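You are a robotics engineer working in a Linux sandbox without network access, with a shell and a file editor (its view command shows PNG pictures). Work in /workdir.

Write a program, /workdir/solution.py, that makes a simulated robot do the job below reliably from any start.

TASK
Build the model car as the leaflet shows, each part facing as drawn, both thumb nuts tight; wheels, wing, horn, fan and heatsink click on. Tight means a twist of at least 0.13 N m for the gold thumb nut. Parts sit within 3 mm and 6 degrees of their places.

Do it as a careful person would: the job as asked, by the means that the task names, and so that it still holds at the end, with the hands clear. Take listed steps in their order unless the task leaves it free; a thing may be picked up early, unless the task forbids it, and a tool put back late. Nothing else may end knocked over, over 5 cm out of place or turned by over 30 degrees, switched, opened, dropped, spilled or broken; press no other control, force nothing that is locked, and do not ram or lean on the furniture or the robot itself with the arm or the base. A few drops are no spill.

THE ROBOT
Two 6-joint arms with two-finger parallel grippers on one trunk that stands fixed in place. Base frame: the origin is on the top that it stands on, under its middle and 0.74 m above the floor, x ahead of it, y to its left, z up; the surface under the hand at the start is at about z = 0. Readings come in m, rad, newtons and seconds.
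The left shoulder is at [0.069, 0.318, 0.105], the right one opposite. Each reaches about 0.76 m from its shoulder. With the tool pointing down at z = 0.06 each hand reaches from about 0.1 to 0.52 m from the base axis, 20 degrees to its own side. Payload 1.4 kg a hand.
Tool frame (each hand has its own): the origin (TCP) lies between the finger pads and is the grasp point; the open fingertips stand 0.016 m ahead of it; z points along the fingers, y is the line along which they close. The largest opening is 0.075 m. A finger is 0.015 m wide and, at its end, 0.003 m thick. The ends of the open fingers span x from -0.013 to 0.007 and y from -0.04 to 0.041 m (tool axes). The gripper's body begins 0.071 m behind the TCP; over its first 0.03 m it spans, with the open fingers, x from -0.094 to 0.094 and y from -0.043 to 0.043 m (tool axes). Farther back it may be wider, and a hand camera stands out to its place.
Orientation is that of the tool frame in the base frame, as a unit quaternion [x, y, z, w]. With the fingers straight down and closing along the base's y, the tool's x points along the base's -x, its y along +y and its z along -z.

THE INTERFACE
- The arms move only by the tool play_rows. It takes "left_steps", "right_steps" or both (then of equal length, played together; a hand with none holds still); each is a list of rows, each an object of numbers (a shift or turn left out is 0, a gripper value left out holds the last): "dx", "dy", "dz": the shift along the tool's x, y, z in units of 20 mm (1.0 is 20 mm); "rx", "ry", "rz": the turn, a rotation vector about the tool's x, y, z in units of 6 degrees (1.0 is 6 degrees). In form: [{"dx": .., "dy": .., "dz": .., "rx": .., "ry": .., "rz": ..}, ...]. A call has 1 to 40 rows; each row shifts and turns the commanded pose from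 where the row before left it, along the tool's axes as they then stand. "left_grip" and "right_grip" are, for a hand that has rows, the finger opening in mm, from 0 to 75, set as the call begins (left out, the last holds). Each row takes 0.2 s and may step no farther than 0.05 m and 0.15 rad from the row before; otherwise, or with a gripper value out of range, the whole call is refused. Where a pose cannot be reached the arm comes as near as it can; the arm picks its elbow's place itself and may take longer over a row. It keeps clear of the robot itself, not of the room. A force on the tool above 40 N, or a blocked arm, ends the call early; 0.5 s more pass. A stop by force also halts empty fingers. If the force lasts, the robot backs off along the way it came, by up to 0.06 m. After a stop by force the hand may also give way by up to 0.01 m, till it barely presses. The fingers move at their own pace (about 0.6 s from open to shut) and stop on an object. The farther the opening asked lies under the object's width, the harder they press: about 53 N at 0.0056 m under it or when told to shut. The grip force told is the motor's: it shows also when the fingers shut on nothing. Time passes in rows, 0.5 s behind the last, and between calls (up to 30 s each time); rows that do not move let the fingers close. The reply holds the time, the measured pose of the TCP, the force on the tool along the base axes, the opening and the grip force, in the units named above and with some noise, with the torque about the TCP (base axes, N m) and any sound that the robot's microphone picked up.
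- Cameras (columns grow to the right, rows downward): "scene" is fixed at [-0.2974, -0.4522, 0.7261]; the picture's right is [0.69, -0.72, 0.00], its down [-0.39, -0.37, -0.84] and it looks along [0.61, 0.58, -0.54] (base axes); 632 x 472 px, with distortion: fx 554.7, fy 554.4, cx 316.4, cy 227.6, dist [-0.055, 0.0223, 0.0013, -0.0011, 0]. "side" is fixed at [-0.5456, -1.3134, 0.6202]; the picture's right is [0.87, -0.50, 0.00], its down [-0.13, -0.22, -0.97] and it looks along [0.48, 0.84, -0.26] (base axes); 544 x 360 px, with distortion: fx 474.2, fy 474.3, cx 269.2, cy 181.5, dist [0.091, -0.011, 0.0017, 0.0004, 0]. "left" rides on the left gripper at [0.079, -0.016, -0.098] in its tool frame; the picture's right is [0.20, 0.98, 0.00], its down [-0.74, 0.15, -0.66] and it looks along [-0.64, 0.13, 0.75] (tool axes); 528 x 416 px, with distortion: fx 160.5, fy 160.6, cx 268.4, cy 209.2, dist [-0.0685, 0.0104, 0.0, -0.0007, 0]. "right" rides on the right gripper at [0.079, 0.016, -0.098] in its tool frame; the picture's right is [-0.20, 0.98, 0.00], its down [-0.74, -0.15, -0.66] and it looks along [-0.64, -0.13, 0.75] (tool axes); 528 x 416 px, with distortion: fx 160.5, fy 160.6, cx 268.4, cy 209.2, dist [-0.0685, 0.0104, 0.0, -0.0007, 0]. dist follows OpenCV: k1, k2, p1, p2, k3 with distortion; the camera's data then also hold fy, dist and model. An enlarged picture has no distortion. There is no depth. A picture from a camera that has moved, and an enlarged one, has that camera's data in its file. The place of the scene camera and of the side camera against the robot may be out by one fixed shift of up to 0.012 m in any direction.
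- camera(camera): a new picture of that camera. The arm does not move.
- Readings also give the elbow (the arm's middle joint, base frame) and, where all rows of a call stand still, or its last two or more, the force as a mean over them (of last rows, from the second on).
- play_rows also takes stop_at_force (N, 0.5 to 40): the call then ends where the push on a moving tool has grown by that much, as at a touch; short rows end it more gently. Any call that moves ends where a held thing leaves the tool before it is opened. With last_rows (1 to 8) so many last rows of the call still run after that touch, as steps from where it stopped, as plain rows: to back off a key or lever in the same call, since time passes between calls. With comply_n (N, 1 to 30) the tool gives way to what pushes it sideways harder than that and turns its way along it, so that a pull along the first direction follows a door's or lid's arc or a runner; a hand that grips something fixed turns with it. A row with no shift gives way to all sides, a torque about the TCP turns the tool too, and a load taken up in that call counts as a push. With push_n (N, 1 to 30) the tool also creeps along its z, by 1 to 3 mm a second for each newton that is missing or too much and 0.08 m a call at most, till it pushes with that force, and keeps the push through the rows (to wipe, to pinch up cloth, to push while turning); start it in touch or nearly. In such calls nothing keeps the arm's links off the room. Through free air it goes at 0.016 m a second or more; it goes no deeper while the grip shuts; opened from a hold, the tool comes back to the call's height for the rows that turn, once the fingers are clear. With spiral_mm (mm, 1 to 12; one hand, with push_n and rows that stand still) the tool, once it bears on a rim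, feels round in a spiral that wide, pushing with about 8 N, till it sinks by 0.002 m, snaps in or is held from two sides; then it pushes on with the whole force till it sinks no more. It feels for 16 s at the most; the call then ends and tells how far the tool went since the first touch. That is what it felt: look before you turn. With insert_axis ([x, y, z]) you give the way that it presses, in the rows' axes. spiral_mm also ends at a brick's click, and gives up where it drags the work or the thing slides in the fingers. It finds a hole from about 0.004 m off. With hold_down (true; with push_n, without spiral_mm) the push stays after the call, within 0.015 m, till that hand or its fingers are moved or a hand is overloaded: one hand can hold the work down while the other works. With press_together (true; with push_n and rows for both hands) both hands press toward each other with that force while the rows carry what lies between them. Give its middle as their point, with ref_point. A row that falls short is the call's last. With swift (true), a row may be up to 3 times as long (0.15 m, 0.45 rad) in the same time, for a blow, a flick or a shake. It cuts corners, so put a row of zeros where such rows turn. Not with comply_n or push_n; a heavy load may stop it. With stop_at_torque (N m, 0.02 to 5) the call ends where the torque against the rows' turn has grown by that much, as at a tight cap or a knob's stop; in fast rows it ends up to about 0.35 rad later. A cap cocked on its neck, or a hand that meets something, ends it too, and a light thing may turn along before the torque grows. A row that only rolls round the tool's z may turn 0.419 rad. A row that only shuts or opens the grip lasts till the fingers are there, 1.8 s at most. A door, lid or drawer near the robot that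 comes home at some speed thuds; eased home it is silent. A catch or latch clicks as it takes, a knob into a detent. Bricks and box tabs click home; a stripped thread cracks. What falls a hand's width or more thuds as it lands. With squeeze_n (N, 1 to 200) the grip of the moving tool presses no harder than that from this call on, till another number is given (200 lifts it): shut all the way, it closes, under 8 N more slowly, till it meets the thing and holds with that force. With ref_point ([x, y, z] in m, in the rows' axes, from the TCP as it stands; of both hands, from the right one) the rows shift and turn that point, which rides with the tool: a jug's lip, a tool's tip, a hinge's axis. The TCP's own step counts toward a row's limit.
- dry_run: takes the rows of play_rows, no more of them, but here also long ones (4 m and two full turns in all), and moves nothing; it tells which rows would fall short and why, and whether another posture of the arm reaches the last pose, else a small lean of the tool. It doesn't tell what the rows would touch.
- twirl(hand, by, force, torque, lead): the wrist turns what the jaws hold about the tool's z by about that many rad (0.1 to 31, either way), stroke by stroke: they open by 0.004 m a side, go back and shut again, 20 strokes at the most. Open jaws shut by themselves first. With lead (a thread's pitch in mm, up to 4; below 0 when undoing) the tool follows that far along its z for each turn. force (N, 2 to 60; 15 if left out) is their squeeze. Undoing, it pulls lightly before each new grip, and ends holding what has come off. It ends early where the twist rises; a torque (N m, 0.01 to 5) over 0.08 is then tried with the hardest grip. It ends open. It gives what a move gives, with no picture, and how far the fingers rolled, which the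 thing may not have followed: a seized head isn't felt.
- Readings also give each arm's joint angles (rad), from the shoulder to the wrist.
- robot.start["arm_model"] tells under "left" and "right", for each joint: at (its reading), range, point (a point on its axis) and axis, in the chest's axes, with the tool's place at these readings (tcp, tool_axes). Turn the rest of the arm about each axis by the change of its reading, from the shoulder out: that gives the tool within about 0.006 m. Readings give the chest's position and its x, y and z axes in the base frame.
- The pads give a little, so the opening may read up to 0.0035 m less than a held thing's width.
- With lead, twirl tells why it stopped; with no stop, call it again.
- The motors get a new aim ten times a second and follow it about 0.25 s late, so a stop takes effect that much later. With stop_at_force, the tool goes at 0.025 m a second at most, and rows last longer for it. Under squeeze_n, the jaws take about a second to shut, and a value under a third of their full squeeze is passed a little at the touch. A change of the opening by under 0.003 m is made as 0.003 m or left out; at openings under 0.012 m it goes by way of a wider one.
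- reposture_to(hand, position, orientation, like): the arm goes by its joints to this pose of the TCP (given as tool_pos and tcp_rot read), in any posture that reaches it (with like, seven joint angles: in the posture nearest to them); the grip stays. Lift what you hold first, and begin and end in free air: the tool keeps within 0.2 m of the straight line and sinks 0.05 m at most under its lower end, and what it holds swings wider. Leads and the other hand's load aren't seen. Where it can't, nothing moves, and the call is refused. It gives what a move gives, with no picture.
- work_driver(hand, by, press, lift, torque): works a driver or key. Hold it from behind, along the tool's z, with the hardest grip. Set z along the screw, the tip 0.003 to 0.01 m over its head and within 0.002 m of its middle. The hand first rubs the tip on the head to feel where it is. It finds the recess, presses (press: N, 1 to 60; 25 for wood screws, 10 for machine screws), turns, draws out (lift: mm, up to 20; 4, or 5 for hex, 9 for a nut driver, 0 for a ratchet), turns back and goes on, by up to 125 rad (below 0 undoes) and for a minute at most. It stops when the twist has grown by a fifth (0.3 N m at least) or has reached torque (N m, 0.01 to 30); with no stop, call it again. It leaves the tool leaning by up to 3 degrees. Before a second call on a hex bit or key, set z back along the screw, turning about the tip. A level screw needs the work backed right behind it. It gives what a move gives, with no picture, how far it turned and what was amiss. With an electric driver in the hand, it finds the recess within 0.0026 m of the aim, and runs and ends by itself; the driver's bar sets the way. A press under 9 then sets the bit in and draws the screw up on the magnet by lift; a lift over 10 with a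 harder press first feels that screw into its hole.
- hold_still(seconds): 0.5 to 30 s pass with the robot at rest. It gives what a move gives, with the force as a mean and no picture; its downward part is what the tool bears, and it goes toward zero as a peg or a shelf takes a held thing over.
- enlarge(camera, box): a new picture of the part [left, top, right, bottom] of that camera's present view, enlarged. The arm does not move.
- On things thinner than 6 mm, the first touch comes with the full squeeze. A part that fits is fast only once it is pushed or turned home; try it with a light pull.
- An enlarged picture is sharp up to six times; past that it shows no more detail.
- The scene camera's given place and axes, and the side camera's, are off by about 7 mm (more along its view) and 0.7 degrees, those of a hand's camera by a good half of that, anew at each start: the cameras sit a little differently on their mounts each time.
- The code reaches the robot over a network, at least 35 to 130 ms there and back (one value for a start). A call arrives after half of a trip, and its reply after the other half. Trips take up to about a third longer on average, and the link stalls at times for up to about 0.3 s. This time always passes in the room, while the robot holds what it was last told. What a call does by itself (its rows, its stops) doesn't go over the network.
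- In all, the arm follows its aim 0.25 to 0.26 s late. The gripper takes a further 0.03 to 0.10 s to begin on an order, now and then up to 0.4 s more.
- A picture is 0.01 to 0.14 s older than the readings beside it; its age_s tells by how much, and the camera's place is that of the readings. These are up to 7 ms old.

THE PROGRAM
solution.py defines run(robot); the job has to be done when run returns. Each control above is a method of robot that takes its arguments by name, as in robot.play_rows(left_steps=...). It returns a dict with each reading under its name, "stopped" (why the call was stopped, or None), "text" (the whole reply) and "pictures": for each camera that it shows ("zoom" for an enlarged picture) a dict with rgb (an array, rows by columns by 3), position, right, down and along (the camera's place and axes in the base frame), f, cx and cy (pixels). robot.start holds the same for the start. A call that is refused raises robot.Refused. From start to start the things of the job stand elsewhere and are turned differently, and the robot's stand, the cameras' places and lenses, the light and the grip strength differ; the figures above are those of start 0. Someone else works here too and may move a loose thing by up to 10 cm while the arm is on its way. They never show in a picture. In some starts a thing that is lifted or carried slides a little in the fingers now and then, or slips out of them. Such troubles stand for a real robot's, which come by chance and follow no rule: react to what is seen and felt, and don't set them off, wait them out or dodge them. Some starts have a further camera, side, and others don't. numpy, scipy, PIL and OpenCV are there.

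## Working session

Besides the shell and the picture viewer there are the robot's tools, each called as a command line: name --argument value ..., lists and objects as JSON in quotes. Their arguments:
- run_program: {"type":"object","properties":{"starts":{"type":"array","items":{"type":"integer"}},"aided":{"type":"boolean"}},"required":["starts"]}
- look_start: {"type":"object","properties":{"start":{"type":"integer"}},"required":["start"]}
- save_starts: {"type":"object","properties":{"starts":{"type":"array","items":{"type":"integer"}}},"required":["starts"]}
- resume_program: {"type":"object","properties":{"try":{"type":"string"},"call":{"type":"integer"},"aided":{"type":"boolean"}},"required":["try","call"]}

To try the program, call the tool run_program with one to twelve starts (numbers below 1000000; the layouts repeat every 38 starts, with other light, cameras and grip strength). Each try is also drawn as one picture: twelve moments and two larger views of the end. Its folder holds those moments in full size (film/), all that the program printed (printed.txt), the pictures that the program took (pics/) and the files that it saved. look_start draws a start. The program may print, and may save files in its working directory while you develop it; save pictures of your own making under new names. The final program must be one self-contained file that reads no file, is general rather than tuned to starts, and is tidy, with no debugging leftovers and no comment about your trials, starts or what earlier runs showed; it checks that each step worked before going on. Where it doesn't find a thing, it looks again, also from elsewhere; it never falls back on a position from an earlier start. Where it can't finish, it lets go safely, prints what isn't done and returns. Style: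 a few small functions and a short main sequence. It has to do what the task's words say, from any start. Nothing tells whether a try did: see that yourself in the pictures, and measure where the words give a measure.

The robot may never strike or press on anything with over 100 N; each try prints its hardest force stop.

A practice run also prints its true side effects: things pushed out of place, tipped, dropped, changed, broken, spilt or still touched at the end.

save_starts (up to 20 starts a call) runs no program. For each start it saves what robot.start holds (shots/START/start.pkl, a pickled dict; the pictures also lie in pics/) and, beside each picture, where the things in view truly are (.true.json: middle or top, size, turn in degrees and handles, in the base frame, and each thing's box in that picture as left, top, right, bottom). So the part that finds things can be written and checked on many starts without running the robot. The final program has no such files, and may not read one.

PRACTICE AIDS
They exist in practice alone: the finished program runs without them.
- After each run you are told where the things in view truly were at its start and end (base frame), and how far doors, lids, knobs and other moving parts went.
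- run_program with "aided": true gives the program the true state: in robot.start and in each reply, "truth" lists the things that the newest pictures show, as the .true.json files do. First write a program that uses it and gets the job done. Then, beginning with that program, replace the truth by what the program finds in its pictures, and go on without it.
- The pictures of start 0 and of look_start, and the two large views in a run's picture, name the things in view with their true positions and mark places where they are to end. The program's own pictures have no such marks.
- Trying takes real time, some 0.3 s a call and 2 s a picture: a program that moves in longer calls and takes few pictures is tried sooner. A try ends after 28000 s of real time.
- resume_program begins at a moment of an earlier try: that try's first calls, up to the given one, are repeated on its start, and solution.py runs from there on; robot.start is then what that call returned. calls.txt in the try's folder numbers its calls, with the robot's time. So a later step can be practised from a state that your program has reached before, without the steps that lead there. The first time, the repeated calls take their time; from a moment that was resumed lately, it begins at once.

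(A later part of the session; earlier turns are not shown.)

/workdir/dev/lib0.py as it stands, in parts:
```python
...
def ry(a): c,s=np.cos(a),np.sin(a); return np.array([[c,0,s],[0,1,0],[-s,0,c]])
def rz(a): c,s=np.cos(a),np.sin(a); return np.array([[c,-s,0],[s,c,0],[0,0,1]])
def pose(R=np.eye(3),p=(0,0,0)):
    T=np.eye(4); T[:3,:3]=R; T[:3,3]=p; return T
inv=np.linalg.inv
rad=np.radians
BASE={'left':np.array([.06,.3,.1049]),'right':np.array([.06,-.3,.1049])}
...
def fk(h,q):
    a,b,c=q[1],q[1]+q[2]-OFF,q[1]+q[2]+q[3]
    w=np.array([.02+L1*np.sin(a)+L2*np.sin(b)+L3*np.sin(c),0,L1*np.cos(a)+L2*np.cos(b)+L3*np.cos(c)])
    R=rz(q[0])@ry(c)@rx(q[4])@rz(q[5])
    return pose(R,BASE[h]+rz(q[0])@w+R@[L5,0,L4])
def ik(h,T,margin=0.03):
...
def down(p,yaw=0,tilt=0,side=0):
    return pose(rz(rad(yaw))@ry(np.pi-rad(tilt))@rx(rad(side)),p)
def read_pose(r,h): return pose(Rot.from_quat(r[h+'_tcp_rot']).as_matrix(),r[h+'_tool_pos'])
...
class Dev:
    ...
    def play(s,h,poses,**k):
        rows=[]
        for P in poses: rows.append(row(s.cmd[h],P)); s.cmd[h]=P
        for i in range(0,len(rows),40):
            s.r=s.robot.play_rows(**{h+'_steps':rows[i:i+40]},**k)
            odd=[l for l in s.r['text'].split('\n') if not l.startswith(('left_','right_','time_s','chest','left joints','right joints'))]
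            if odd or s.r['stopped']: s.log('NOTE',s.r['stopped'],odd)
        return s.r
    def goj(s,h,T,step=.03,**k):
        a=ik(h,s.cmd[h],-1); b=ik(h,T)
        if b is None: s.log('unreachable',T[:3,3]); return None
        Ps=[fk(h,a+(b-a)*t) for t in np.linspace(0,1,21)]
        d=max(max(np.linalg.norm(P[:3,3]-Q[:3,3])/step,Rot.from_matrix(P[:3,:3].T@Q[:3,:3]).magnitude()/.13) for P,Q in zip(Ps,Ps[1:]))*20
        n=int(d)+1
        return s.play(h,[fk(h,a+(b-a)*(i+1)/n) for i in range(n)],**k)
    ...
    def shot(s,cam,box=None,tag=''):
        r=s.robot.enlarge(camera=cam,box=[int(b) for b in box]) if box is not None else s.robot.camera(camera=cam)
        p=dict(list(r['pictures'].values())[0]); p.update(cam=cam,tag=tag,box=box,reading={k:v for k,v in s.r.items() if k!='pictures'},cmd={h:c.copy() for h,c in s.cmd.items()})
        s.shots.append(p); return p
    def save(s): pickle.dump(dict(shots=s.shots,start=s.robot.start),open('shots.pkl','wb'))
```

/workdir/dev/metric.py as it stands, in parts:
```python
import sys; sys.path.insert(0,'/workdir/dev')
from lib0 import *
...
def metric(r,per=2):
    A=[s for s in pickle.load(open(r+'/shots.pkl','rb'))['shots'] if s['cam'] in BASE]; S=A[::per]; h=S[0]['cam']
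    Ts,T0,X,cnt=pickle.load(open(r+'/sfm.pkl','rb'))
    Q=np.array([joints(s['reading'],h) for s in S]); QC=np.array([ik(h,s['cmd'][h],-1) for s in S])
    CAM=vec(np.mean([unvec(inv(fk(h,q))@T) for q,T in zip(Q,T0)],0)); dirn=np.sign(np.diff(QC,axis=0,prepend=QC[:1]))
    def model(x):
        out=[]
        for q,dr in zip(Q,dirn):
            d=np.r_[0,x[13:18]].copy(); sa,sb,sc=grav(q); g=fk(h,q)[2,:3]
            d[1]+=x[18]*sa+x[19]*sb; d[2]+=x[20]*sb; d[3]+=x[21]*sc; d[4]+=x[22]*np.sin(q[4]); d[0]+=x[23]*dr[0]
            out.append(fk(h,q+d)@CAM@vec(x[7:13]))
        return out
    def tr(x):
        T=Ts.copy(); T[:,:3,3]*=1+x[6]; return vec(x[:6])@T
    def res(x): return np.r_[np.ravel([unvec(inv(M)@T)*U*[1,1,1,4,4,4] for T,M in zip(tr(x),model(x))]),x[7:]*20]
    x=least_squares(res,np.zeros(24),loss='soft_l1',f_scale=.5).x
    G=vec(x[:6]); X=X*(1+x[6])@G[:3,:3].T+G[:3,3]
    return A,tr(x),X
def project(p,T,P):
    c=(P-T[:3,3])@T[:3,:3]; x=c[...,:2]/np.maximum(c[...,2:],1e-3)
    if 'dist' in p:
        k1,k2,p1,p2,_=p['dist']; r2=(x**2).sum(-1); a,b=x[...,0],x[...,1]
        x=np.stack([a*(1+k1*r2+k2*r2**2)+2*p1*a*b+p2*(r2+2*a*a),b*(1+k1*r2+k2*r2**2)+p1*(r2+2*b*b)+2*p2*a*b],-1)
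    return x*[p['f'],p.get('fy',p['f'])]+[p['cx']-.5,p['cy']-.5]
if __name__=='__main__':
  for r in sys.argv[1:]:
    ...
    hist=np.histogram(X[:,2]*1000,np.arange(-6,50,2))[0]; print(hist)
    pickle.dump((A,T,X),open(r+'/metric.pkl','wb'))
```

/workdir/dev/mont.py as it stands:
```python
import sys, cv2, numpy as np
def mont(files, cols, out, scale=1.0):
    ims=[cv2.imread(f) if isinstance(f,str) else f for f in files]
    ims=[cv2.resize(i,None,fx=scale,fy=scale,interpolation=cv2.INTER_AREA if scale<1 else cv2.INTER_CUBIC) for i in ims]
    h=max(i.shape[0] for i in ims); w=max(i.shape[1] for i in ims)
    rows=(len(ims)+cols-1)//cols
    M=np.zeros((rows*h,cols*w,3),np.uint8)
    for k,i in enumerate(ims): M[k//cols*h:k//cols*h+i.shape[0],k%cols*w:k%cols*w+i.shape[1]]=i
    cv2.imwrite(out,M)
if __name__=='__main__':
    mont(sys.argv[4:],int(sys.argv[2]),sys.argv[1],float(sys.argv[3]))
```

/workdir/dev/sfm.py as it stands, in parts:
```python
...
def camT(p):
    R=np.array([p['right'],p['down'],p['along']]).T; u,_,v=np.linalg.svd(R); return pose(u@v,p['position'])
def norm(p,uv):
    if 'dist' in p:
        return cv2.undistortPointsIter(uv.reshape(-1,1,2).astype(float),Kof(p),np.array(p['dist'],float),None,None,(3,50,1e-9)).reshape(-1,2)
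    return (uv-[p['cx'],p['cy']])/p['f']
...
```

```bash
cd /workdir; export OMP_NUM_THREADS=1 OPENBLAS_NUM_THREADS=1
cat > dev/ortho.py <<'E'
import sys; sys.path.insert(0,'/workdir/dev')
from metric import *
def level(r):
    A,T,X=pickle.load(open(r+'/metric.pkl','rb'))
    m=(np.abs(X[:,0]-.39)<.05)&(np.abs(X[:,1]-.23)<.17); P=X[m]-[.39,.23,0]; rng=np.random.default_rng(0); best=(0,)
    for _ in range(3000):
        q=P[rng.choice(len(P),3)]; c=np.linalg.lstsq(np.c_[q[:,:2],np.ones(3)],q[:,2],rcond=None)[0]
        ok=np.abs(np.c_[P[:,:2],np.ones(len(P))]@c-P[:,2])<.0003
        if ok.sum()>best[0] and np.abs(c[:2]).max()<.03: best=(ok.sum(),ok)
    q=P[best[1]]; c=np.linalg.lstsq(np.c_[q[:,:2],np.ones(len(q))],q[:,2],rcond=None)[0]
    G=inv(pose(Rot.from_rotvec([c[1],-c[0],0]).as_matrix(),[.39,.23,c[2]]))
    X=X@G[:3,:3].T+G[:3,3]
    return A,G@T,X
def ortho(A,T,P,mode='med'):
    st=[]
    for p,C in zip(A,T):
        uv=project(p,C,P).astype(np.float32); im=cv2.remap(p['rgb'],uv[...,0],uv[...,1],cv2.INTER_LINEAR).astype(np.float32)
        c=(P-C[:3,3])@C[:3,:3]; x=c[...,:2]/c[...,2:]
        bad=(uv[...,0]<0)|(uv[...,1]<0)|(uv[...,0]>p['rgb'].shape[1]-1)|(uv[...,1]>p['rgb'].shape[0]-1)|(c[...,2]<0)|((x[...,1]>-.12)&(np.abs(x[...,0])<.8))
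        im[bad]=np.nan; st.append(im.astype(np.float16))
    st=np.sort(np.array(st),axis=0); n=(~np.isnan(st)).sum(0)
    return np.nan_to_num(np.take_along_axis(st,(n//2)[None].clip(0,len(st)-1),0)[0]).astype(np.uint8)
def grid(im,u0,v0,s,step=10):
    im=np.ascontiguousarray((255*(im/255.)**.6).astype(np.uint8)[...,::-1])
    for u in range(int(np.ceil(u0/step))*step,int(u0+im.shape[1]/s),step):
        x=int((u-u0)*s); cv2.line(im,(x,0),(x,6),(0,0,255)); 
        if u%(2*step)==0: cv2.putText(im,str(u),(x-10,18),0,.4,(0,0,255))
        for v in range(int(np.ceil(v0/step))*step,int(v0+im.shape[0]/s),step): im[int((v-v0)*s),x]=(0,255,255)
    for v in range(int(np.ceil(v0/step))*step,int(v0+im.shape[0]/s),step):
        y=int((v-v0)*s); cv2.line(im,(0,y),(6,y),(0,0,255)); cv2.putText(im,str(v),(8,y+4),0,.4,(0,0,255))
    return im
if __name__=='__main__':
    A,T,X=level('runs/005_start0'); A=A[1::2]
    hist,e=np.histogram(X[:,2]*1000,np.arange(-36,12,1)); print(dict(zip(e.tolist(),hist.tolist())))
    s=3.6; u,v=np.meshgrid(np.arange(-210,210,1/s),np.arange(-110,110,1/s))
    P=np.stack([v,u,0*u],-1)/1000
    cv2.imwrite('pics/m.png',grid(ortho(A,T,P),-210,-110,s))
E
time python3 dev/ortho.py
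```

```text
{-36: 4, -35: 4, -34: 16, -33: 20, -32: 17, -31: 12, -30: 22, -29: 12, -28: 10, -27: 17, -26: 29, -25: 22, -24: 17, -23: 13, -22: 13, -21: 13, -20: 13, -19: 24, -18: 25, -17: 25, -16: 14, -15: 15, -14: 16, -13: 14, -12: 19, -11: 57, -10: 132, -9: 31, -8: 13, -7: 25, -6: 16, -5: 22, -4: 24, -3: 29, -2: 67, -1: 354, 0: 283, 1: 82, 2: 45, 3: 36, 4: 31, 5: 50, 6: 43, 7: 30, 8: 29, 9: 27, 10: 21}
real	0m7.686s
user	0m6.530s
sys	0m1.298s
```

View /workdir/pics/m.png

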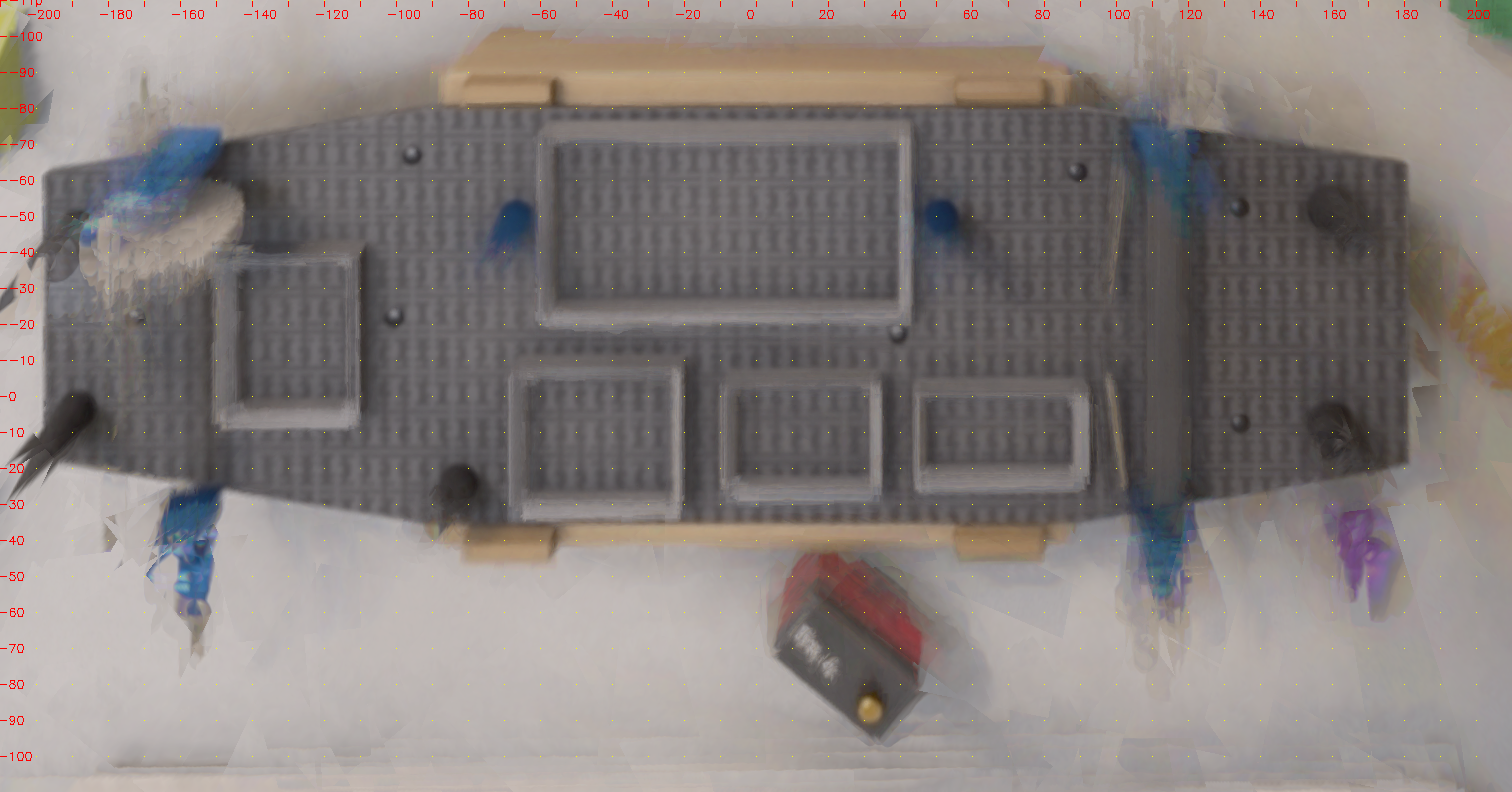

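```bash
cd /workdir; export OMP_NUM_THREADS=1 OPENBLAS_NUM_THREADS=1
python3 - <<'E'
import sys,json; sys.path.insert(0,'/workdir/dev')
from ortho import *
A,T,X=level('runs/005_start0')
T=np.repeat(T,2,0)
s=1.5; u,v=np.meshgrid(np.arange(-450,450,1/s),np.arange(-330,200,1/s))
P=np.stack([v,u,0*u-18],-1)/1000
im=grid(ortho(A[::2],T[::2],P),-450,-330,s,20)
for t in json.load(open('dev/layouts.json'))['0']:
    c=t['centre']; cv2.circle(im,(int(((c[1]-.23)*1000+450)*s),int(((c[0]-.39)*1000+330)*s)),4,(255,0,255),2)
cv2.imwrite('pics/m.png',im)
E
```

```text
(no output)
```

View /workdir/pics/m.png

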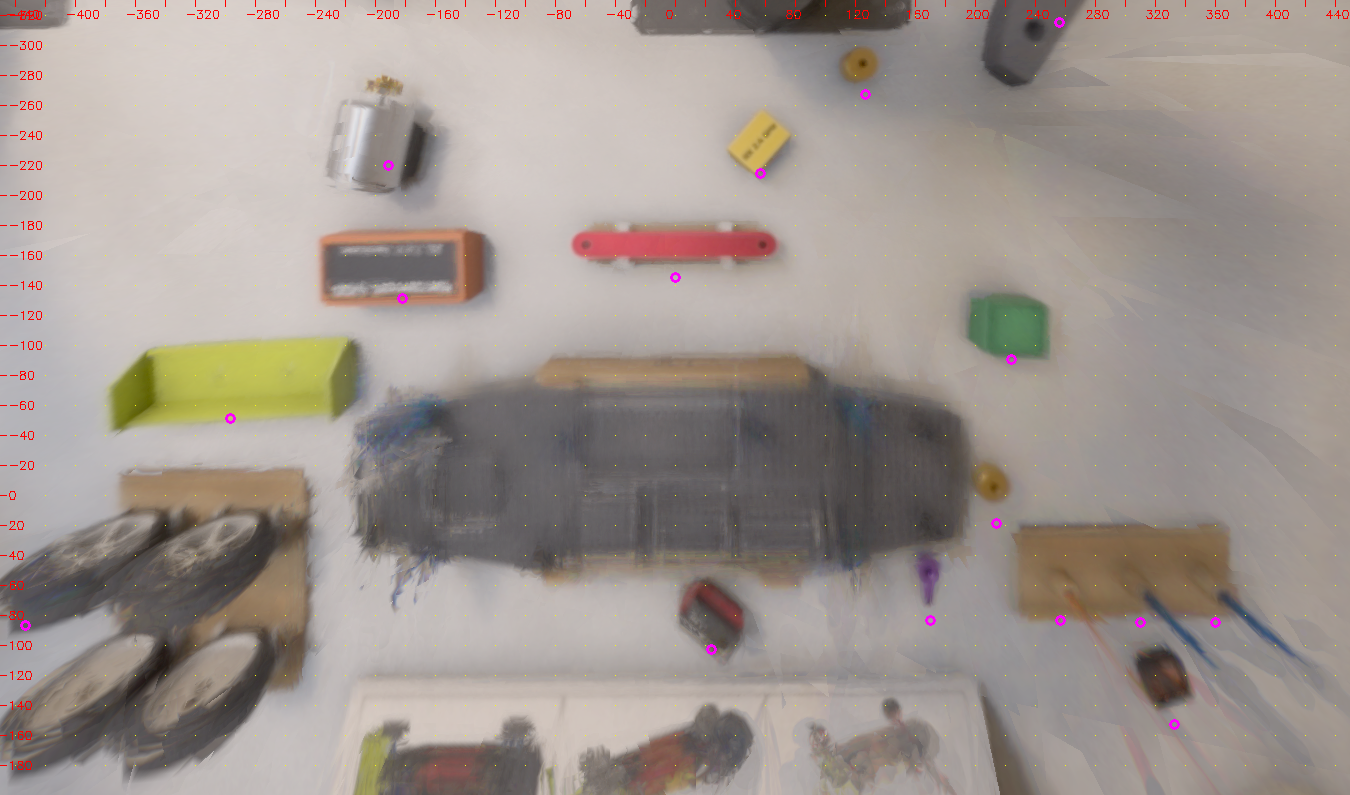

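```bash
cd /workdir; cat > solution.py <<'E'
import sys,json; sys.path.insert(0,'/workdir/dev')
from lib0 import *
CAM={'left':np.array([[.2,-.739,-.643,.079],[.9795,.152,.131,-.016],[0,-.656,.754,-.098],[0,0,0,1]]),
     'right':np.array([[-.2,-.739,-.643,.079],[.9795,-.152,-.131,.016],[0,-.656,.754,-.098],[0,0,0,1]])}
def run(robot):
    d=Dev(robot); s=int(os.getcwd().split('start')[-1]); rng=np.random.default_rng(2)
    L=json.load(open('/workdir/dev/layouts.json'))[str(s)]
    things=[(t['name'],t['centre'],max(t['size'])) for t in L if t['name']!='car wheel']
    if s==25:
        off=np.radians([0,-.46,.11,-2.32,.89,-.67]); shift=np.array([-.009,0,0])
        things=[t for t in things if t[0].split()[-1] not in ('fan','post','tube','servo','controller')and t[1][0]<.5]+[('car wheel',[.44,-.061,.034],.09),('car wheel',[.52,-.14,.034],.09)]
    else:
        off=np.radians([0,.14,1.01,4.43,.21,0]); shift=np.array([.021,0,0])
        things=[t for t in things if t[0].split()[-1] in ('fan','post','tube','servo','controller')]
        things+=[('rear',[.39,.065,.06],.11),('front',[.39,.36,.045],.11),('mid',[.38,.17,.045],.09)]
    for h in BASE:
        p=d.T(h)[:3,3]; d.goj(h,down([p[0],p[1],.19],np.degrees(np.arctan2(p[1]-BASE[h][1],p[0]-.06)),20))
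    for h in BASE:
      for name,c,size in things:
        if (c[1]>-.03)!=(h=='left'): continue
        c=np.array(c); cand=[]
        for _ in range(6000):
            p=c+[rng.uniform(-.2,.2),rng.uniform(-.2,.2),0]; p[2]=rng.uniform(.145,.18) if p[0]>.27 else rng.uniform(.09,.15)
            if p[0]>.47 or np.hypot(*(p-BASE[h])[:2])<.16 or abs(p[1])>.66 or (p[0]<.2 and abs(p[1])<.15): continue
            a=np.arctan2(p[1]-BASE[h][1],p[0]-.06)
            T=pose(rz(a)@ry(-rad(rng.uniform(0,30)))@down([0,0,0],rng.uniform(-112,112))[:3,:3],p); q=ik(h,T,.06)
            if q is None: continue
            C=fk(h,q+off*(h=='left'))@CAM[h]; C[:3,3]+=shift*(h=='left'); v=inv(C)@np.r_[c,1]
            if v[2]<0 or abs(v[0]/v[2])>.5 or not -.8<v[1]/v[2]<-.3 or np.linalg.norm(v[:3])>.3: continue
            u=C[:3,3]-c; cand.append((T,v[:3],u/np.linalg.norm(u)))
        got=[]
        for k in range(4 if cand else 0):
            i=max(range(len(cand)),key=lambda i:(min([np.linalg.norm(cand[i][2]-g) for g in got]) if got else cand[i][2][2]*.2)-2*np.linalg.norm(cand[i][1]))
            T,v,u=cand[i]; got.append(u)
            a=np.degrees(np.arctan2(T[1,3]-BASE[h][1],T[0,3]-.06)); 
            d.goj(h,down(BASE[h]*[1,1,0]+[.3*np.cos(rad(a)),.3*np.sin(rad(a)),.2],a,20)); d.goj(h,T); d.play(h,[T])
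            x=v[:2]/v[2]; x=x*(1-.0685*x@x+.0104*(x@x)**2)*160.5+[268.4,209.2]; w=max(44 if h=='left' else 62,160*size*.85/v[2])
            d.shot(h,[x[0]-w,max(0,x[1]-w*.79),x[0]+w,max(0,x[1]-w*.79)+w*1.58],name)
      d.goj(h,down([.25,BASE[h][1]*1.7,.2],45*np.sign(BASE[h][1]),20))
    for b in ([355,225,460,304],): d.shot('scene',b)
    d.save()
E
```

```text
(no output)
```

run_program --starts '[0,25]'

```text
start 0: the program ran to its end; ended at 232 s after 149 calls; force stops 0; side effects: none; picture: runs/006_start0/film.png
truly, at the start (base frame, m): car motor middle [0.17, 0.039, 0.022], turned -103.0 degrees; steering servo middle [0.493, 0.254, 0.017], turned -130.0 degrees; yellow receiver middle [0.176, 0.287, 0.009], turned 139.0 degrees; green speed controller middle [0.3, 0.454, 0.012], turned -92.0 degrees; hardcase battery middle [0.259, 0.048, 0.012], turned -89.0 degrees; battery strap middle [0.245, 0.23, 0.012], turned -90.0 degrees; front bumper middle [0.075, 0.486, 0.008], turned 56.0 degrees; body post middle [0.475, 0.59, 0.04], turned -90.0 degrees; body post middle [0.475, 0.54, 0.04], turned -90.0 degrees; aerial tube middle [0.474, 0.487, 0.061], turned -90.0 degrees; motor heatsink middle [0.477, -0.203, 0.009], turned -142.0 degrees; steering horn middle [0.474, 0.4, 0.006], turned 89.0 degrees; cooling fan middle [0.543, 0.563, 0.006], turned 17.0 degrees; gold thumb nut middle [0.123, 0.357, 0.007], turned -25.0 degrees; gold thumb nut middle [0.409, 0.444, 0.007], turned -63.0 degrees; rear wing middle [0.339, -0.066, 0.011], turned 3.0 degrees
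truly, at the end (base frame, m): car motor middle [0.17, 0.039, 0.022], turned -103.0 degrees; steering servo middle [0.493, 0.254, 0.017], turned -130.0 degrees; yellow receiver middle [0.176, 0.287, 0.009], turned 139.0 degrees; green speed controller middle [0.3, 0.454, 0.012], turned -92.0 degrees; hardcase battery middle [0.259, 0.048, 0.012], turned -89.0 degrees; battery strap middle [0.245, 0.23, 0.012], turned -90.0 degrees; front bumper middle [0.075, 0.486, 0.008], turned 56.0 degrees; body post middle [0.475, 0.59, 0.04], turned -90.0 degrees; body post middle [0.475, 0.54, 0.04], turned -90.0 degrees; aerial tube middle [0.474, 0.487, 0.061], turned -90.0 degrees; motor heatsink middle [0.477, -0.203, 0.009], turned -142.0 degrees; steering horn middle [0.474, 0.4, 0.006], turned 89.0 degrees; cooling fan middle [0.543, 0.563, 0.006], turned 17.0 degrees; gold thumb nut middle [0.123, 0.357, 0.007], turned -25.0 degrees; gold thumb nut middle [0.409, 0.444, 0.007], turned -63.0 degrees; rear wing middle [0.339, -0.066, 0.011], turned 3.0 degrees

start 25: the program ran to its end; ended at 297 s after 181 calls; force stops 0; side effects: none; picture: runs/006_start25/film.png
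truly, at the start (base frame, m): car motor middle [0.103, 0.002, 0.022], turned -119.0 degrees; steering servo middle [0.492, 0.252, 0.017], turned -49.0 degrees; yellow receiver middle [0.254, 0.459, 0.009], turned -118.0 degrees; green speed controller middle [0.13, 0.66, 0.012], turned -46.0 degrees; hardcase battery middle [0.171, 0.127, 0.012], turned 20.0 degrees; battery strap middle [0.245, 0.23, 0.012], turned -90.0 degrees; front bumper middle [0.332, 0.381, 0.008], turned 163.0 degrees; body post middle [0.475, 0.59, 0.04], turned -90.0 degrees; body post middle [0.475, 0.54, 0.04], turned -90.0 degrees; aerial tube middle [0.474, 0.487, 0.061], turned -90.0 degrees; motor heatsink middle [0.27, 0.096, 0.009], turned 72.0 degrees; steering horn middle [0.159, 0.46, 0.006], turned -152.0 degrees; cooling fan middle [0.555, 0.695, 0.006], turned 98.0 degrees; gold thumb nut middle [0.253, 0.556, 0.007], turned 3.0 degrees; gold thumb nut middle [0.579, 0.481, 0.007], turned 38.0 degrees; rear wing middle [0.125, -0.119, 0.011], turned -102.0 degrees
truly, at the end (base frame, m): car motor middle [0.103, 0.002, 0.022], turned -119.0 degrees; steering servo middle [0.492, 0.252, 0.017], turned -49.0 degrees; yellow receiver middle [0.254, 0.459, 0.009], turned -118.0 degrees; green speed controller middle [0.13, 0.66, 0.012], turned -46.0 degrees; hardcase battery middle [0.171, 0.127, 0.012], turned 20.0 degrees; battery strap middle [0.245, 0.23, 0.012], turned -90.0 degrees; front bumper middle [0.332, 0.381, 0.008], turned 163.0 degrees; body post middle [0.475, 0.59, 0.04], turned -90.0 degrees; body post middle [0.475, 0.54, 0.04], turned -90.0 degrees; aerial tube middle [0.474, 0.487, 0.061], turned -90.0 degrees; motor heatsink middle [0.27, 0.096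, 0.009], turned 72.0 degrees; steering horn middle [0.159, 0.46, 0.006], turned -152.0 degrees; cooling fan middle [0.555, 0.695, 0.006], turned 98.0 degrees; gold thumb nut middle [0.253, 0.556, 0.007], turned 3.0 degrees; gold thumb nut middle [0.579, 0.481, 0.007], turned 38.0 degrees; rear wing middle [0.125, -0.119, 0.011], turned -102.0 degrees
```

```bash
cd /workdir; cat > dev/show.py <<'E'
import sys; sys.path.insert(0,'/workdir/dev')
from lib0 import *
from mont import mont
import cv2
S=pickle.load(open(sys.argv[1]+'/shots.pkl','rb'))['shots']
if len(sys.argv)==2: print([(i,s['tag']) for i,s in enumerate(S)][::4]); sys.exit()
ims=[]
for i in eval(sys.argv[2]):
    im=(255*(S[i]['rgb'][...,::-1]/255.)**.75).astype(np.uint8)[:416,:528]
    if len(sys.argv)>5: c=int(sys.argv[5]); im=im[int(c*.7):416-int(c*.7),c:528-c]
    im=im.copy(); cv2.putText(im,str(i),(5,25),0,.8,(255,255,255),2); ims.append(im)
mont(ims,int(sys.argv[3]),'pics/m.png',float(sys.argv[4]))
E
python3 dev/show.py runs/006_start0;python3 dev/show.py runs/006_start25; grep NOTE runs/006*/log.txt | cut -c1-200
```

```text
[(0, 'steering servo'), (4, 'green speed controller'), (8, 'body post'), (12, 'body post'), (16, 'aerial tube'), (20, 'cooling fan'), (24, 'rear'), (28, 'front'), (32, 'mid'), (36, '')]
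[(0, 'car motor'), (4, 'yellow receiver'), (8, 'hardcase battery'), (12, 'battery strap'), (16, 'front bumper'), (20, 'motor heatsink'), (24, 'steering horn'), (28, 'gold thumb nut'), (32, 'rear wing'), (36, 'car wheel'), (40, 'car wheel'), (44, '')]
runs/006_start25/log.txt:NOTE None ["left hand out of reach, approached as far as the arm can: row 7 (row 7: the arm would meet the robot's body; short by 0.019 m and 0.052 rad)"]
runs/006_start25/log.txt:NOTE None ['left hand out of reach, approached as far as the arm can: row 14 (row 14: joint 4 at its end (1 is at the shoulder); short by 0.004 m and 0.07 rad)']
```

```bash
cd /workdir; python3 dev/show.py runs/006_start0 "[0,1,2,3,4,5,6,7,20,21,22,23,8,9,16,17]" 4 1.0 80
```

```text
(no output)
```

View /workdir/pics/m.png

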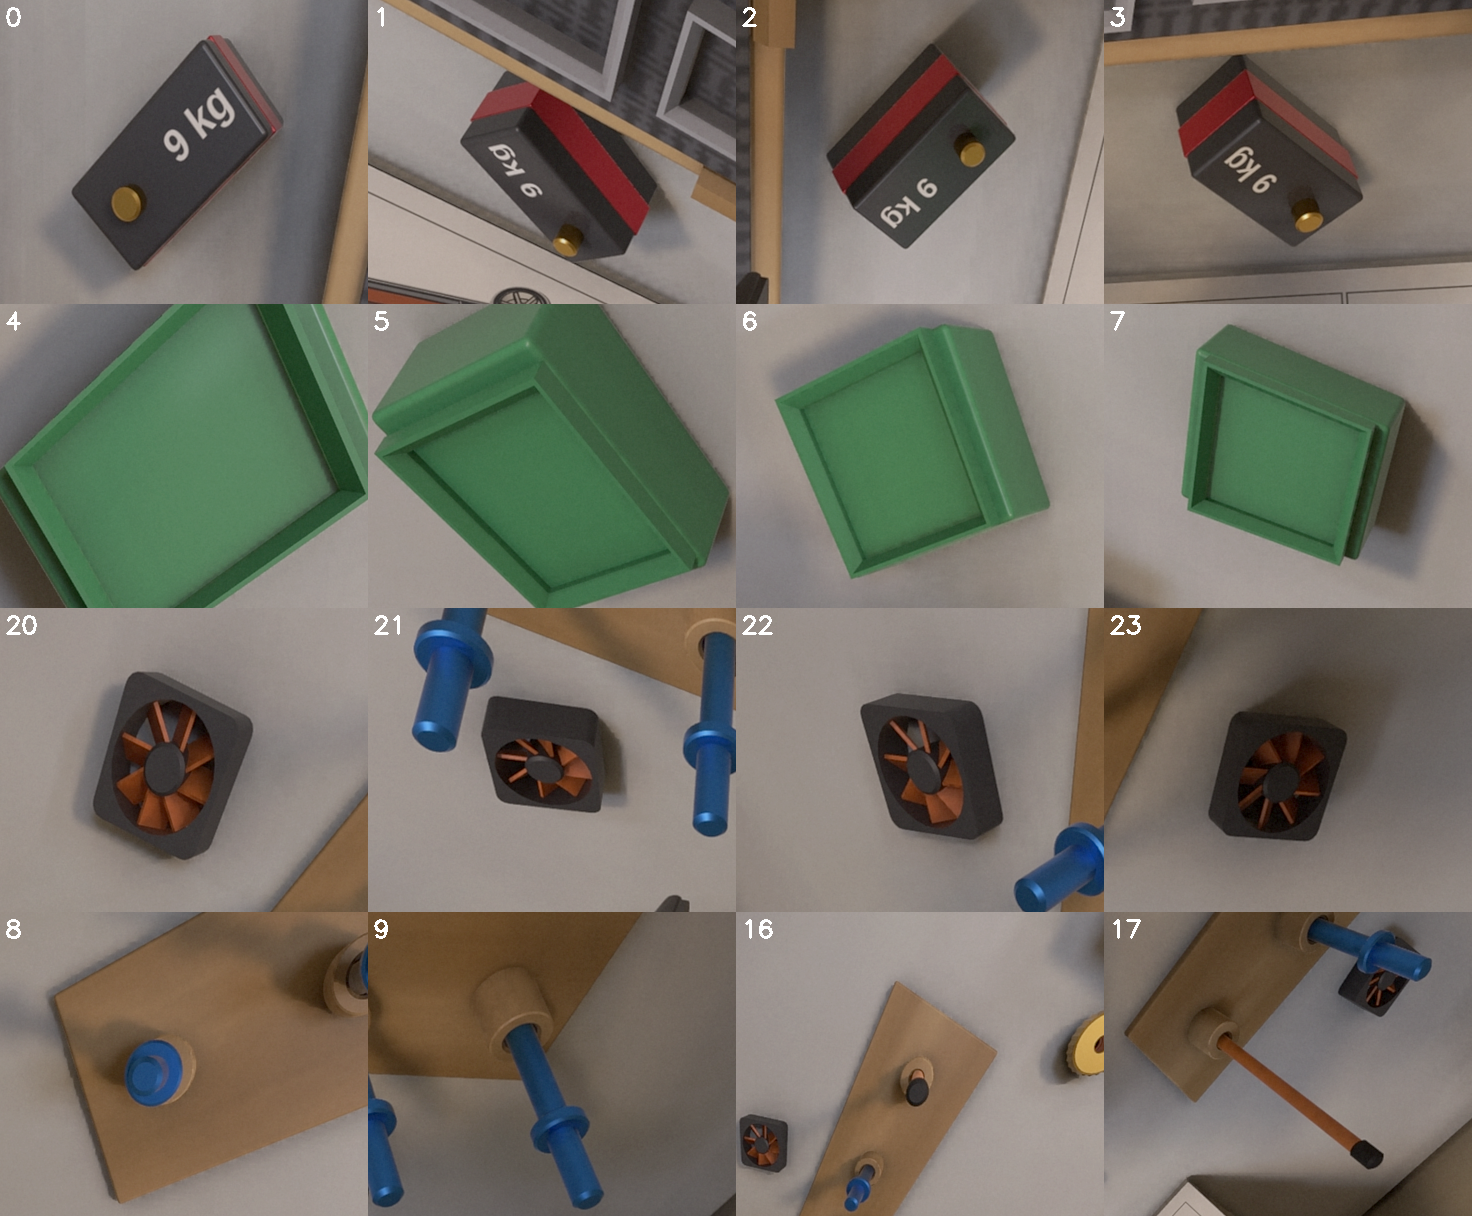

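```bash
cd /workdir; python3 dev/show.py runs/006_start25 "[0,1,2,3,20,21,22,23,24,25,26,27,28,29,4,5]" 4 0.8 40
```

```text
(no output)
```

View /workdir/pics/m.png

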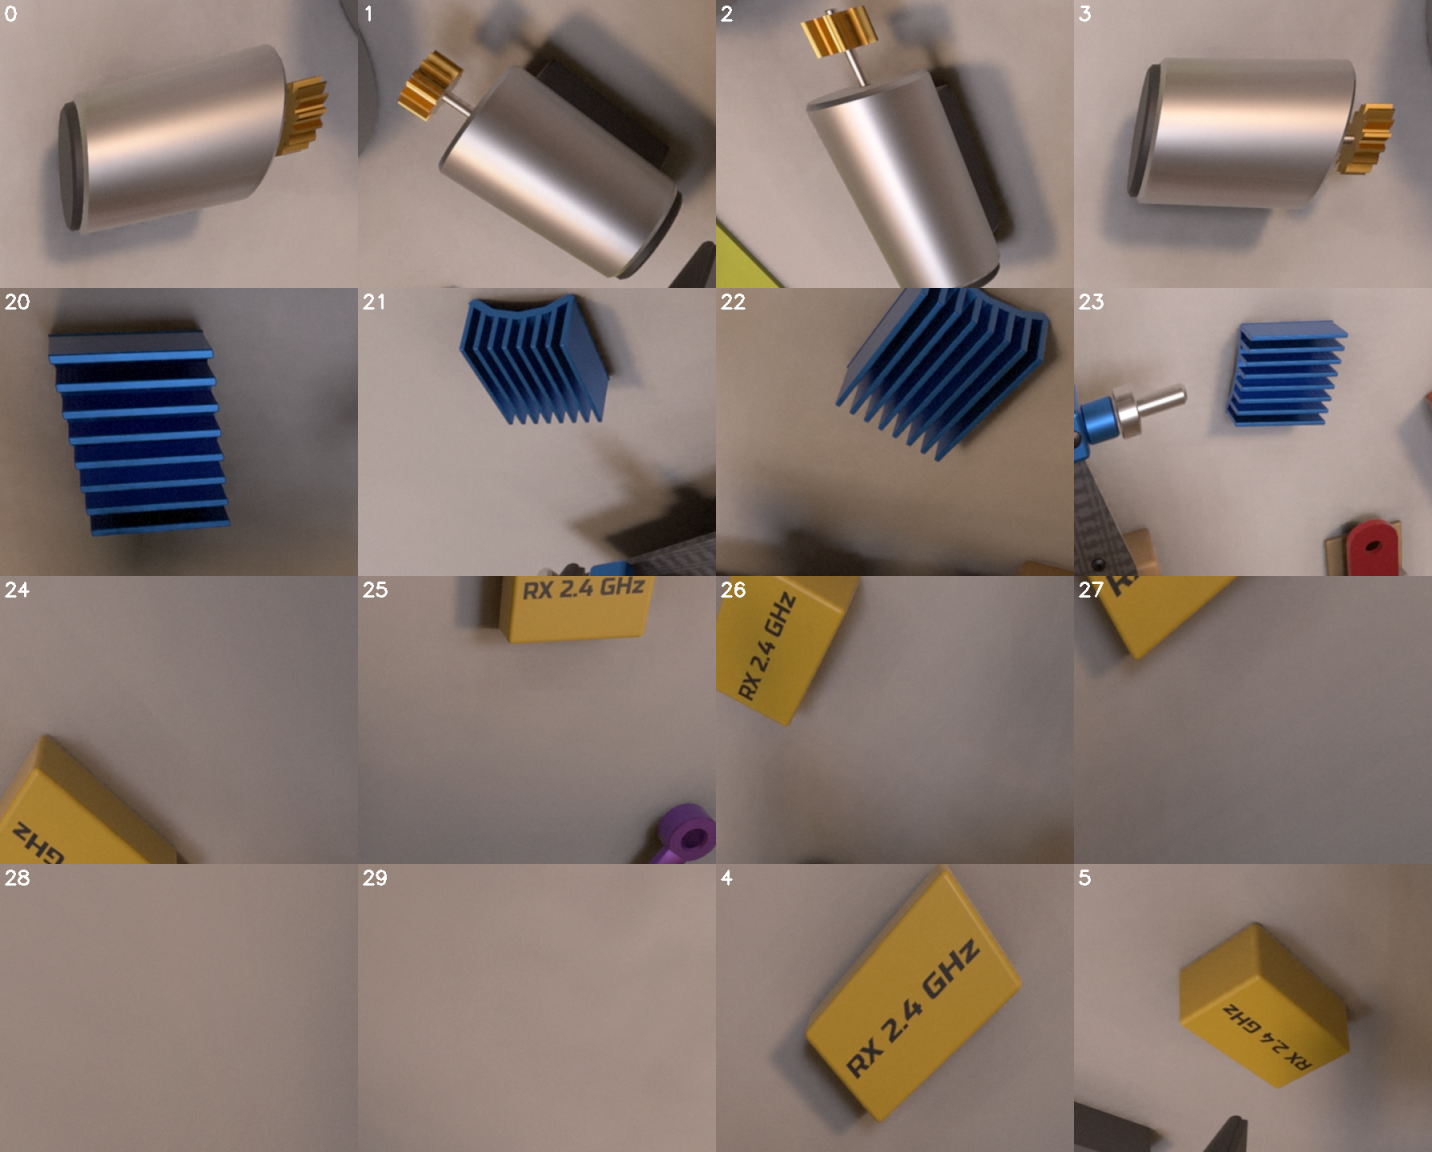

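```bash
cd /workdir; python3 - <<'E'
import sys; sys.path.insert(0,'/workdir/dev')
from lib0 import *
from mont import mont
import cv2
ims=[]
for r,I in (('006_start25',[8,16,17,32,33,34,36,37,38,40]),('006_start0',[24,25,27,28,29,33])):
  S=pickle.load(open('runs/'+r+'/shots.pkl','rb'))['shots']
  for i in I:
    im=(255*(S[i]['rgb'][...,::-1]/255.)**.7).astype(np.uint8).copy(); cv2.putText(im,str(i),(5,25),0,.8,(255,255,255),2); ims.append(im)
mont(ims,4,'pics/m.png',.75)
E
```

```text
(no output)
```

View /workdir/pics/m.png

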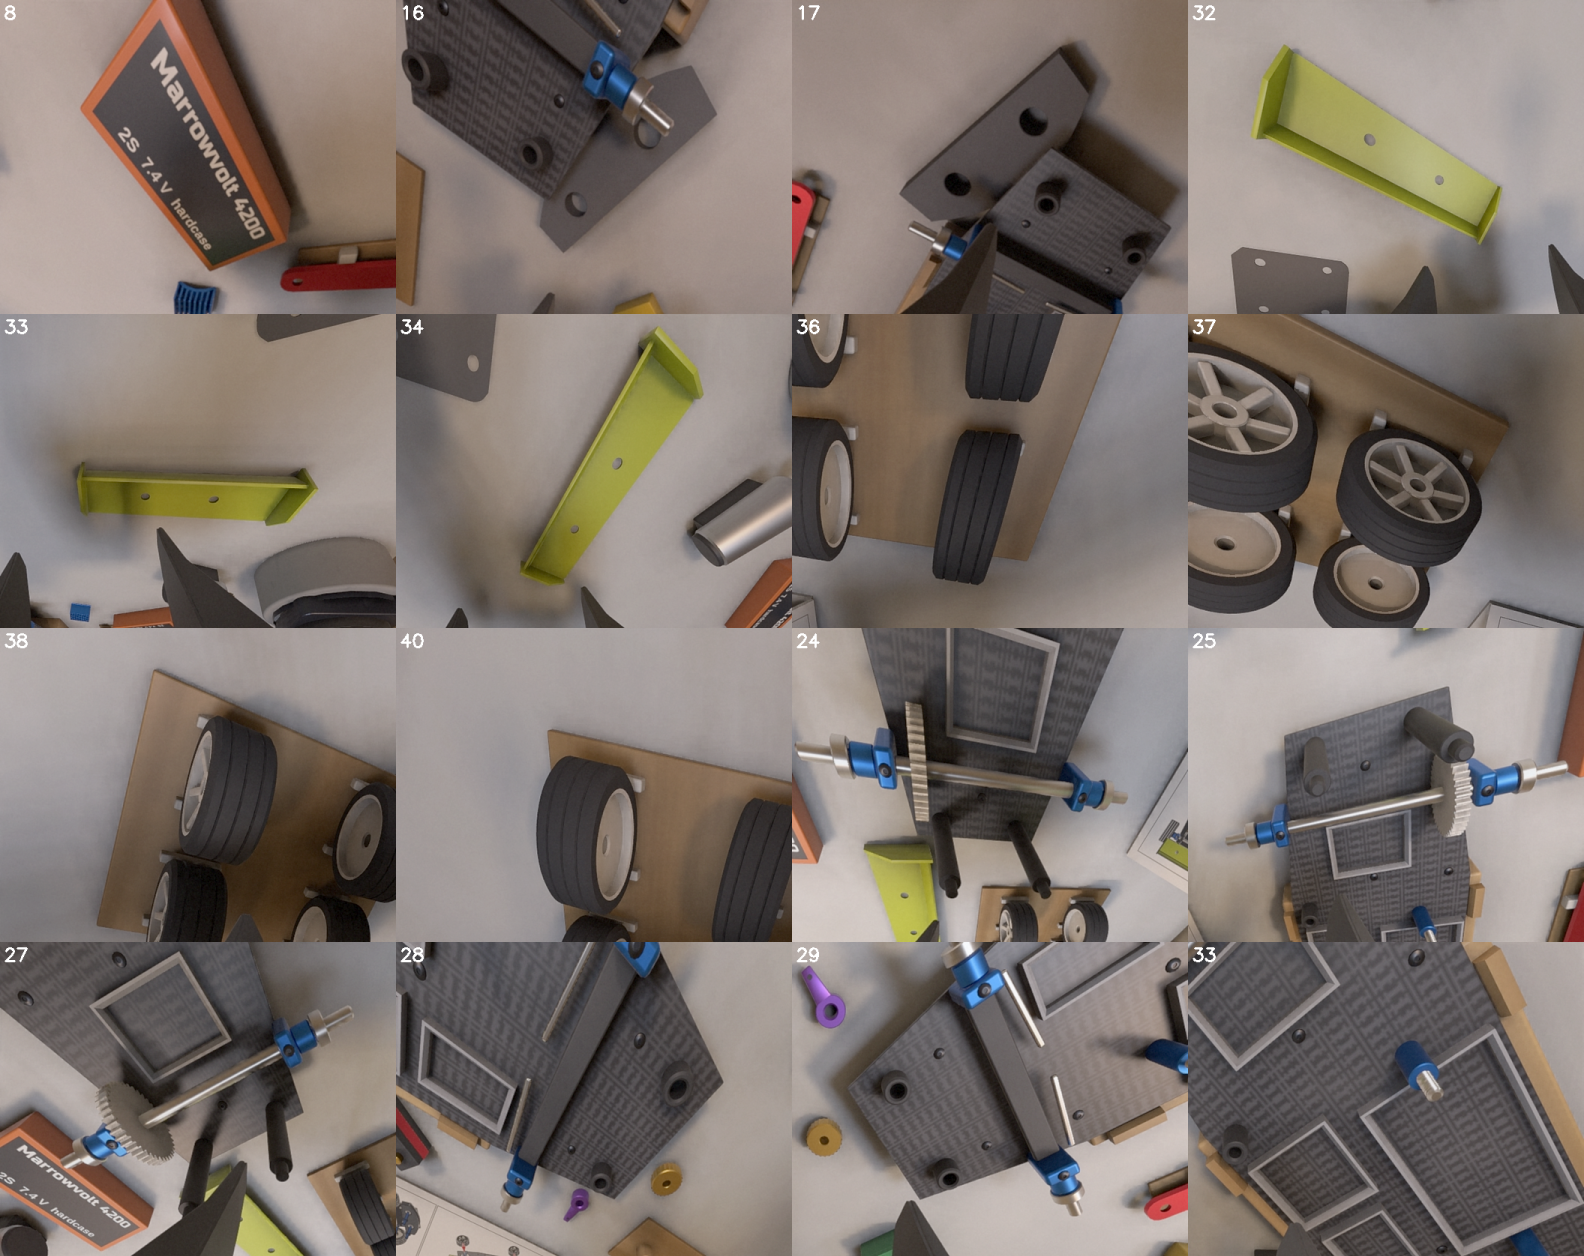

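```bash
cd /workdir
cat > solution.py <<'E'
import sys,json; sys.path.insert(0,'/workdir/dev')
from lib0 import *
from metric import project,camT
def run(robot):
    d=Dev(robot); rng=np.random.default_rng(2); h='right'
    sc=robot.start['pictures']['scene']; C=camT(sc)
    p=d.T(h)[:3,3]; d.goj(h,down([p[0],p[1],.19],0,20))
    for axis,sg in ((1,1),(1,-1),(0,1),(0,-1),(2,-1)):
        best=None
        for _ in range(20000):
            p=np.array([rng.uniform(.2,.4),rng.uniform(-.2,.05),rng.uniform(.2,.35)])
            r=p+[0,0,.05]-C[:3,3]; r/=np.linalg.norm(r); r*=sg
            a=np.cross(r,rng.normal(size=3)); a/=np.linalg.norm(a); b=np.cross(r,a)
            R=np.roll(np.array([r,a,b]).T,axis,1); T=pose(R,p); q=ik(h,T,.06)
            if q is None: continue
            cost=R[2,2]+abs(q[4])*.3-p[1]
            if best is None or cost<best[0]: best=(cost,T)
        if best is None: continue
        T=best[1]; d.goj(h,T)
        for w in (75,20):
            d.play(h,[T]*3,right_grip=w)
            c=project(sc,C,(T@[-.01,0,-.09,1])[:3]); k=554*.2/np.linalg.norm(T[:3,3]-C[:3,3])
            d.shot('scene',[c[0]-k,c[1]-k*.75,c[0]+k,c[1]+k*.75],(axis,sg,w))
    d.save()
E
```

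```text
(no output)
```

run_program --starts '[0]'

```text
start 0: the program ran to its end; ended at 1 s after 1 calls; force stops 0; side effects: none; picture: runs/007_start0/film.png
truly, at the start (base frame, m): car motor middle [0.17, 0.039, 0.022], turned -103.0 degrees; steering servo middle [0.493, 0.254, 0.017], turned -130.0 degrees; yellow receiver middle [0.176, 0.287, 0.009], turned 139.0 degrees; green speed controller middle [0.3, 0.454, 0.012], turned -92.0 degrees; hardcase battery middle [0.259, 0.048, 0.012], turned -89.0 degrees; battery strap middle [0.245, 0.23, 0.012], turned -90.0 degrees; front bumper middle [0.075, 0.486, 0.008], turned 56.0 degrees; body post middle [0.475, 0.59, 0.04], turned -90.0 degrees; body post middle [0.475, 0.54, 0.04], turned -90.0 degrees; aerial tube middle [0.474, 0.487, 0.061], turned -90.0 degrees; motor heatsink middle [0.477, -0.203, 0.009], turned -142.0 degrees; steering horn middle [0.474, 0.4, 0.006], turned 89.0 degrees; cooling fan middle [0.543, 0.563, 0.006], turned 17.0 degrees; gold thumb nut middle [0.123, 0.357, 0.007], turned -25.0 degrees; gold thumb nut middle [0.409, 0.444, 0.007], turned -63.0 degrees; rear wing middle [0.339, -0.066, 0.011], turned 3.0 degrees
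truly, at the end (base frame, m): car motor middle [0.17, 0.039, 0.022], turned -103.0 degrees; steering servo middle [0.493, 0.254, 0.017], turned -130.0 degrees; yellow receiver middle [0.176, 0.287, 0.009], turned 139.0 degrees; green speed controller middle [0.3, 0.454, 0.012], turned -92.0 degrees; hardcase battery middle [0.259, 0.048, 0.012], turned -89.0 degrees; battery strap middle [0.245, 0.23, 0.012], turned -90.0 degrees; front bumper middle [0.075, 0.486, 0.008], turned 56.0 degrees; body post middle [0.475, 0.59, 0.04], turned -90.0 degrees; body post middle [0.475, 0.54, 0.04], turned -90.0 degrees; aerial tube middle [0.474, 0.487, 0.061], turned -90.0 degrees; motor heatsink middle [0.477, -0.203, 0.009], turned -142.0 degrees; steering horn middle [0.474, 0.4, 0.006], turned 89.0 degrees; cooling fan middle [0.543, 0.563, 0.006], turned 17.0 degrees; gold thumb nut middle [0.123, 0.357, 0.007], turned -25.0 degrees; gold thumb nut middle [0.409, 0.444, 0.007], turned -63.0 degrees; rear wing middle [0.339, -0.066, 0.011], turned 3.0 degrees
```

```bash
cd /workdir; cat runs/007_start0/log.txt; python3 - <<'E'
import sys; sys.path.insert(0,'/workdir/dev')
from ortho import *
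from mont import mont
S=pickle.load(open('runs/007_start0/shots.pkl','rb'))['shots']
ims=[]
for p in S:
    axis,sg,w=p['tag']; print(p['tag'])
    if (axis,sg,w) in ((1,1,20),(1,-1,20),(0,-1,20),(2,-1,20)): continue
    T=read_pose(p['reading'],'right'); s=1.7
    u,v=np.meshgrid(np.arange(-150,150,1/s),np.arange(-260,40,1/s))
    if axis==2: v=v+110
    P=np.stack([[0*u,u,v],[u,0*u,v],[u,v,0*u]][axis],-1)/1000@T[:3,:3].T+T[:3,3]
    uv=project(p,camT(p),P).astype(np.float32)
    ims.append(grid(cv2.remap(p['rgb'],uv[...,0],uv[...,1],cv2.INTER_LINEAR),-150,-260+110*(axis==2),s,20))
mont(ims,3,'pics/m.png')
E
```

```text
Traceback (most recent call last):
  File "<stdin>", line 15, in <module>
  File "/workdir/dev/mont.py", line 5, in mont
    h=max(i.shape[0] for i in ims); w=max(i.shape[1] for i in ims)
ValueError: max() iterable argument is empty
```

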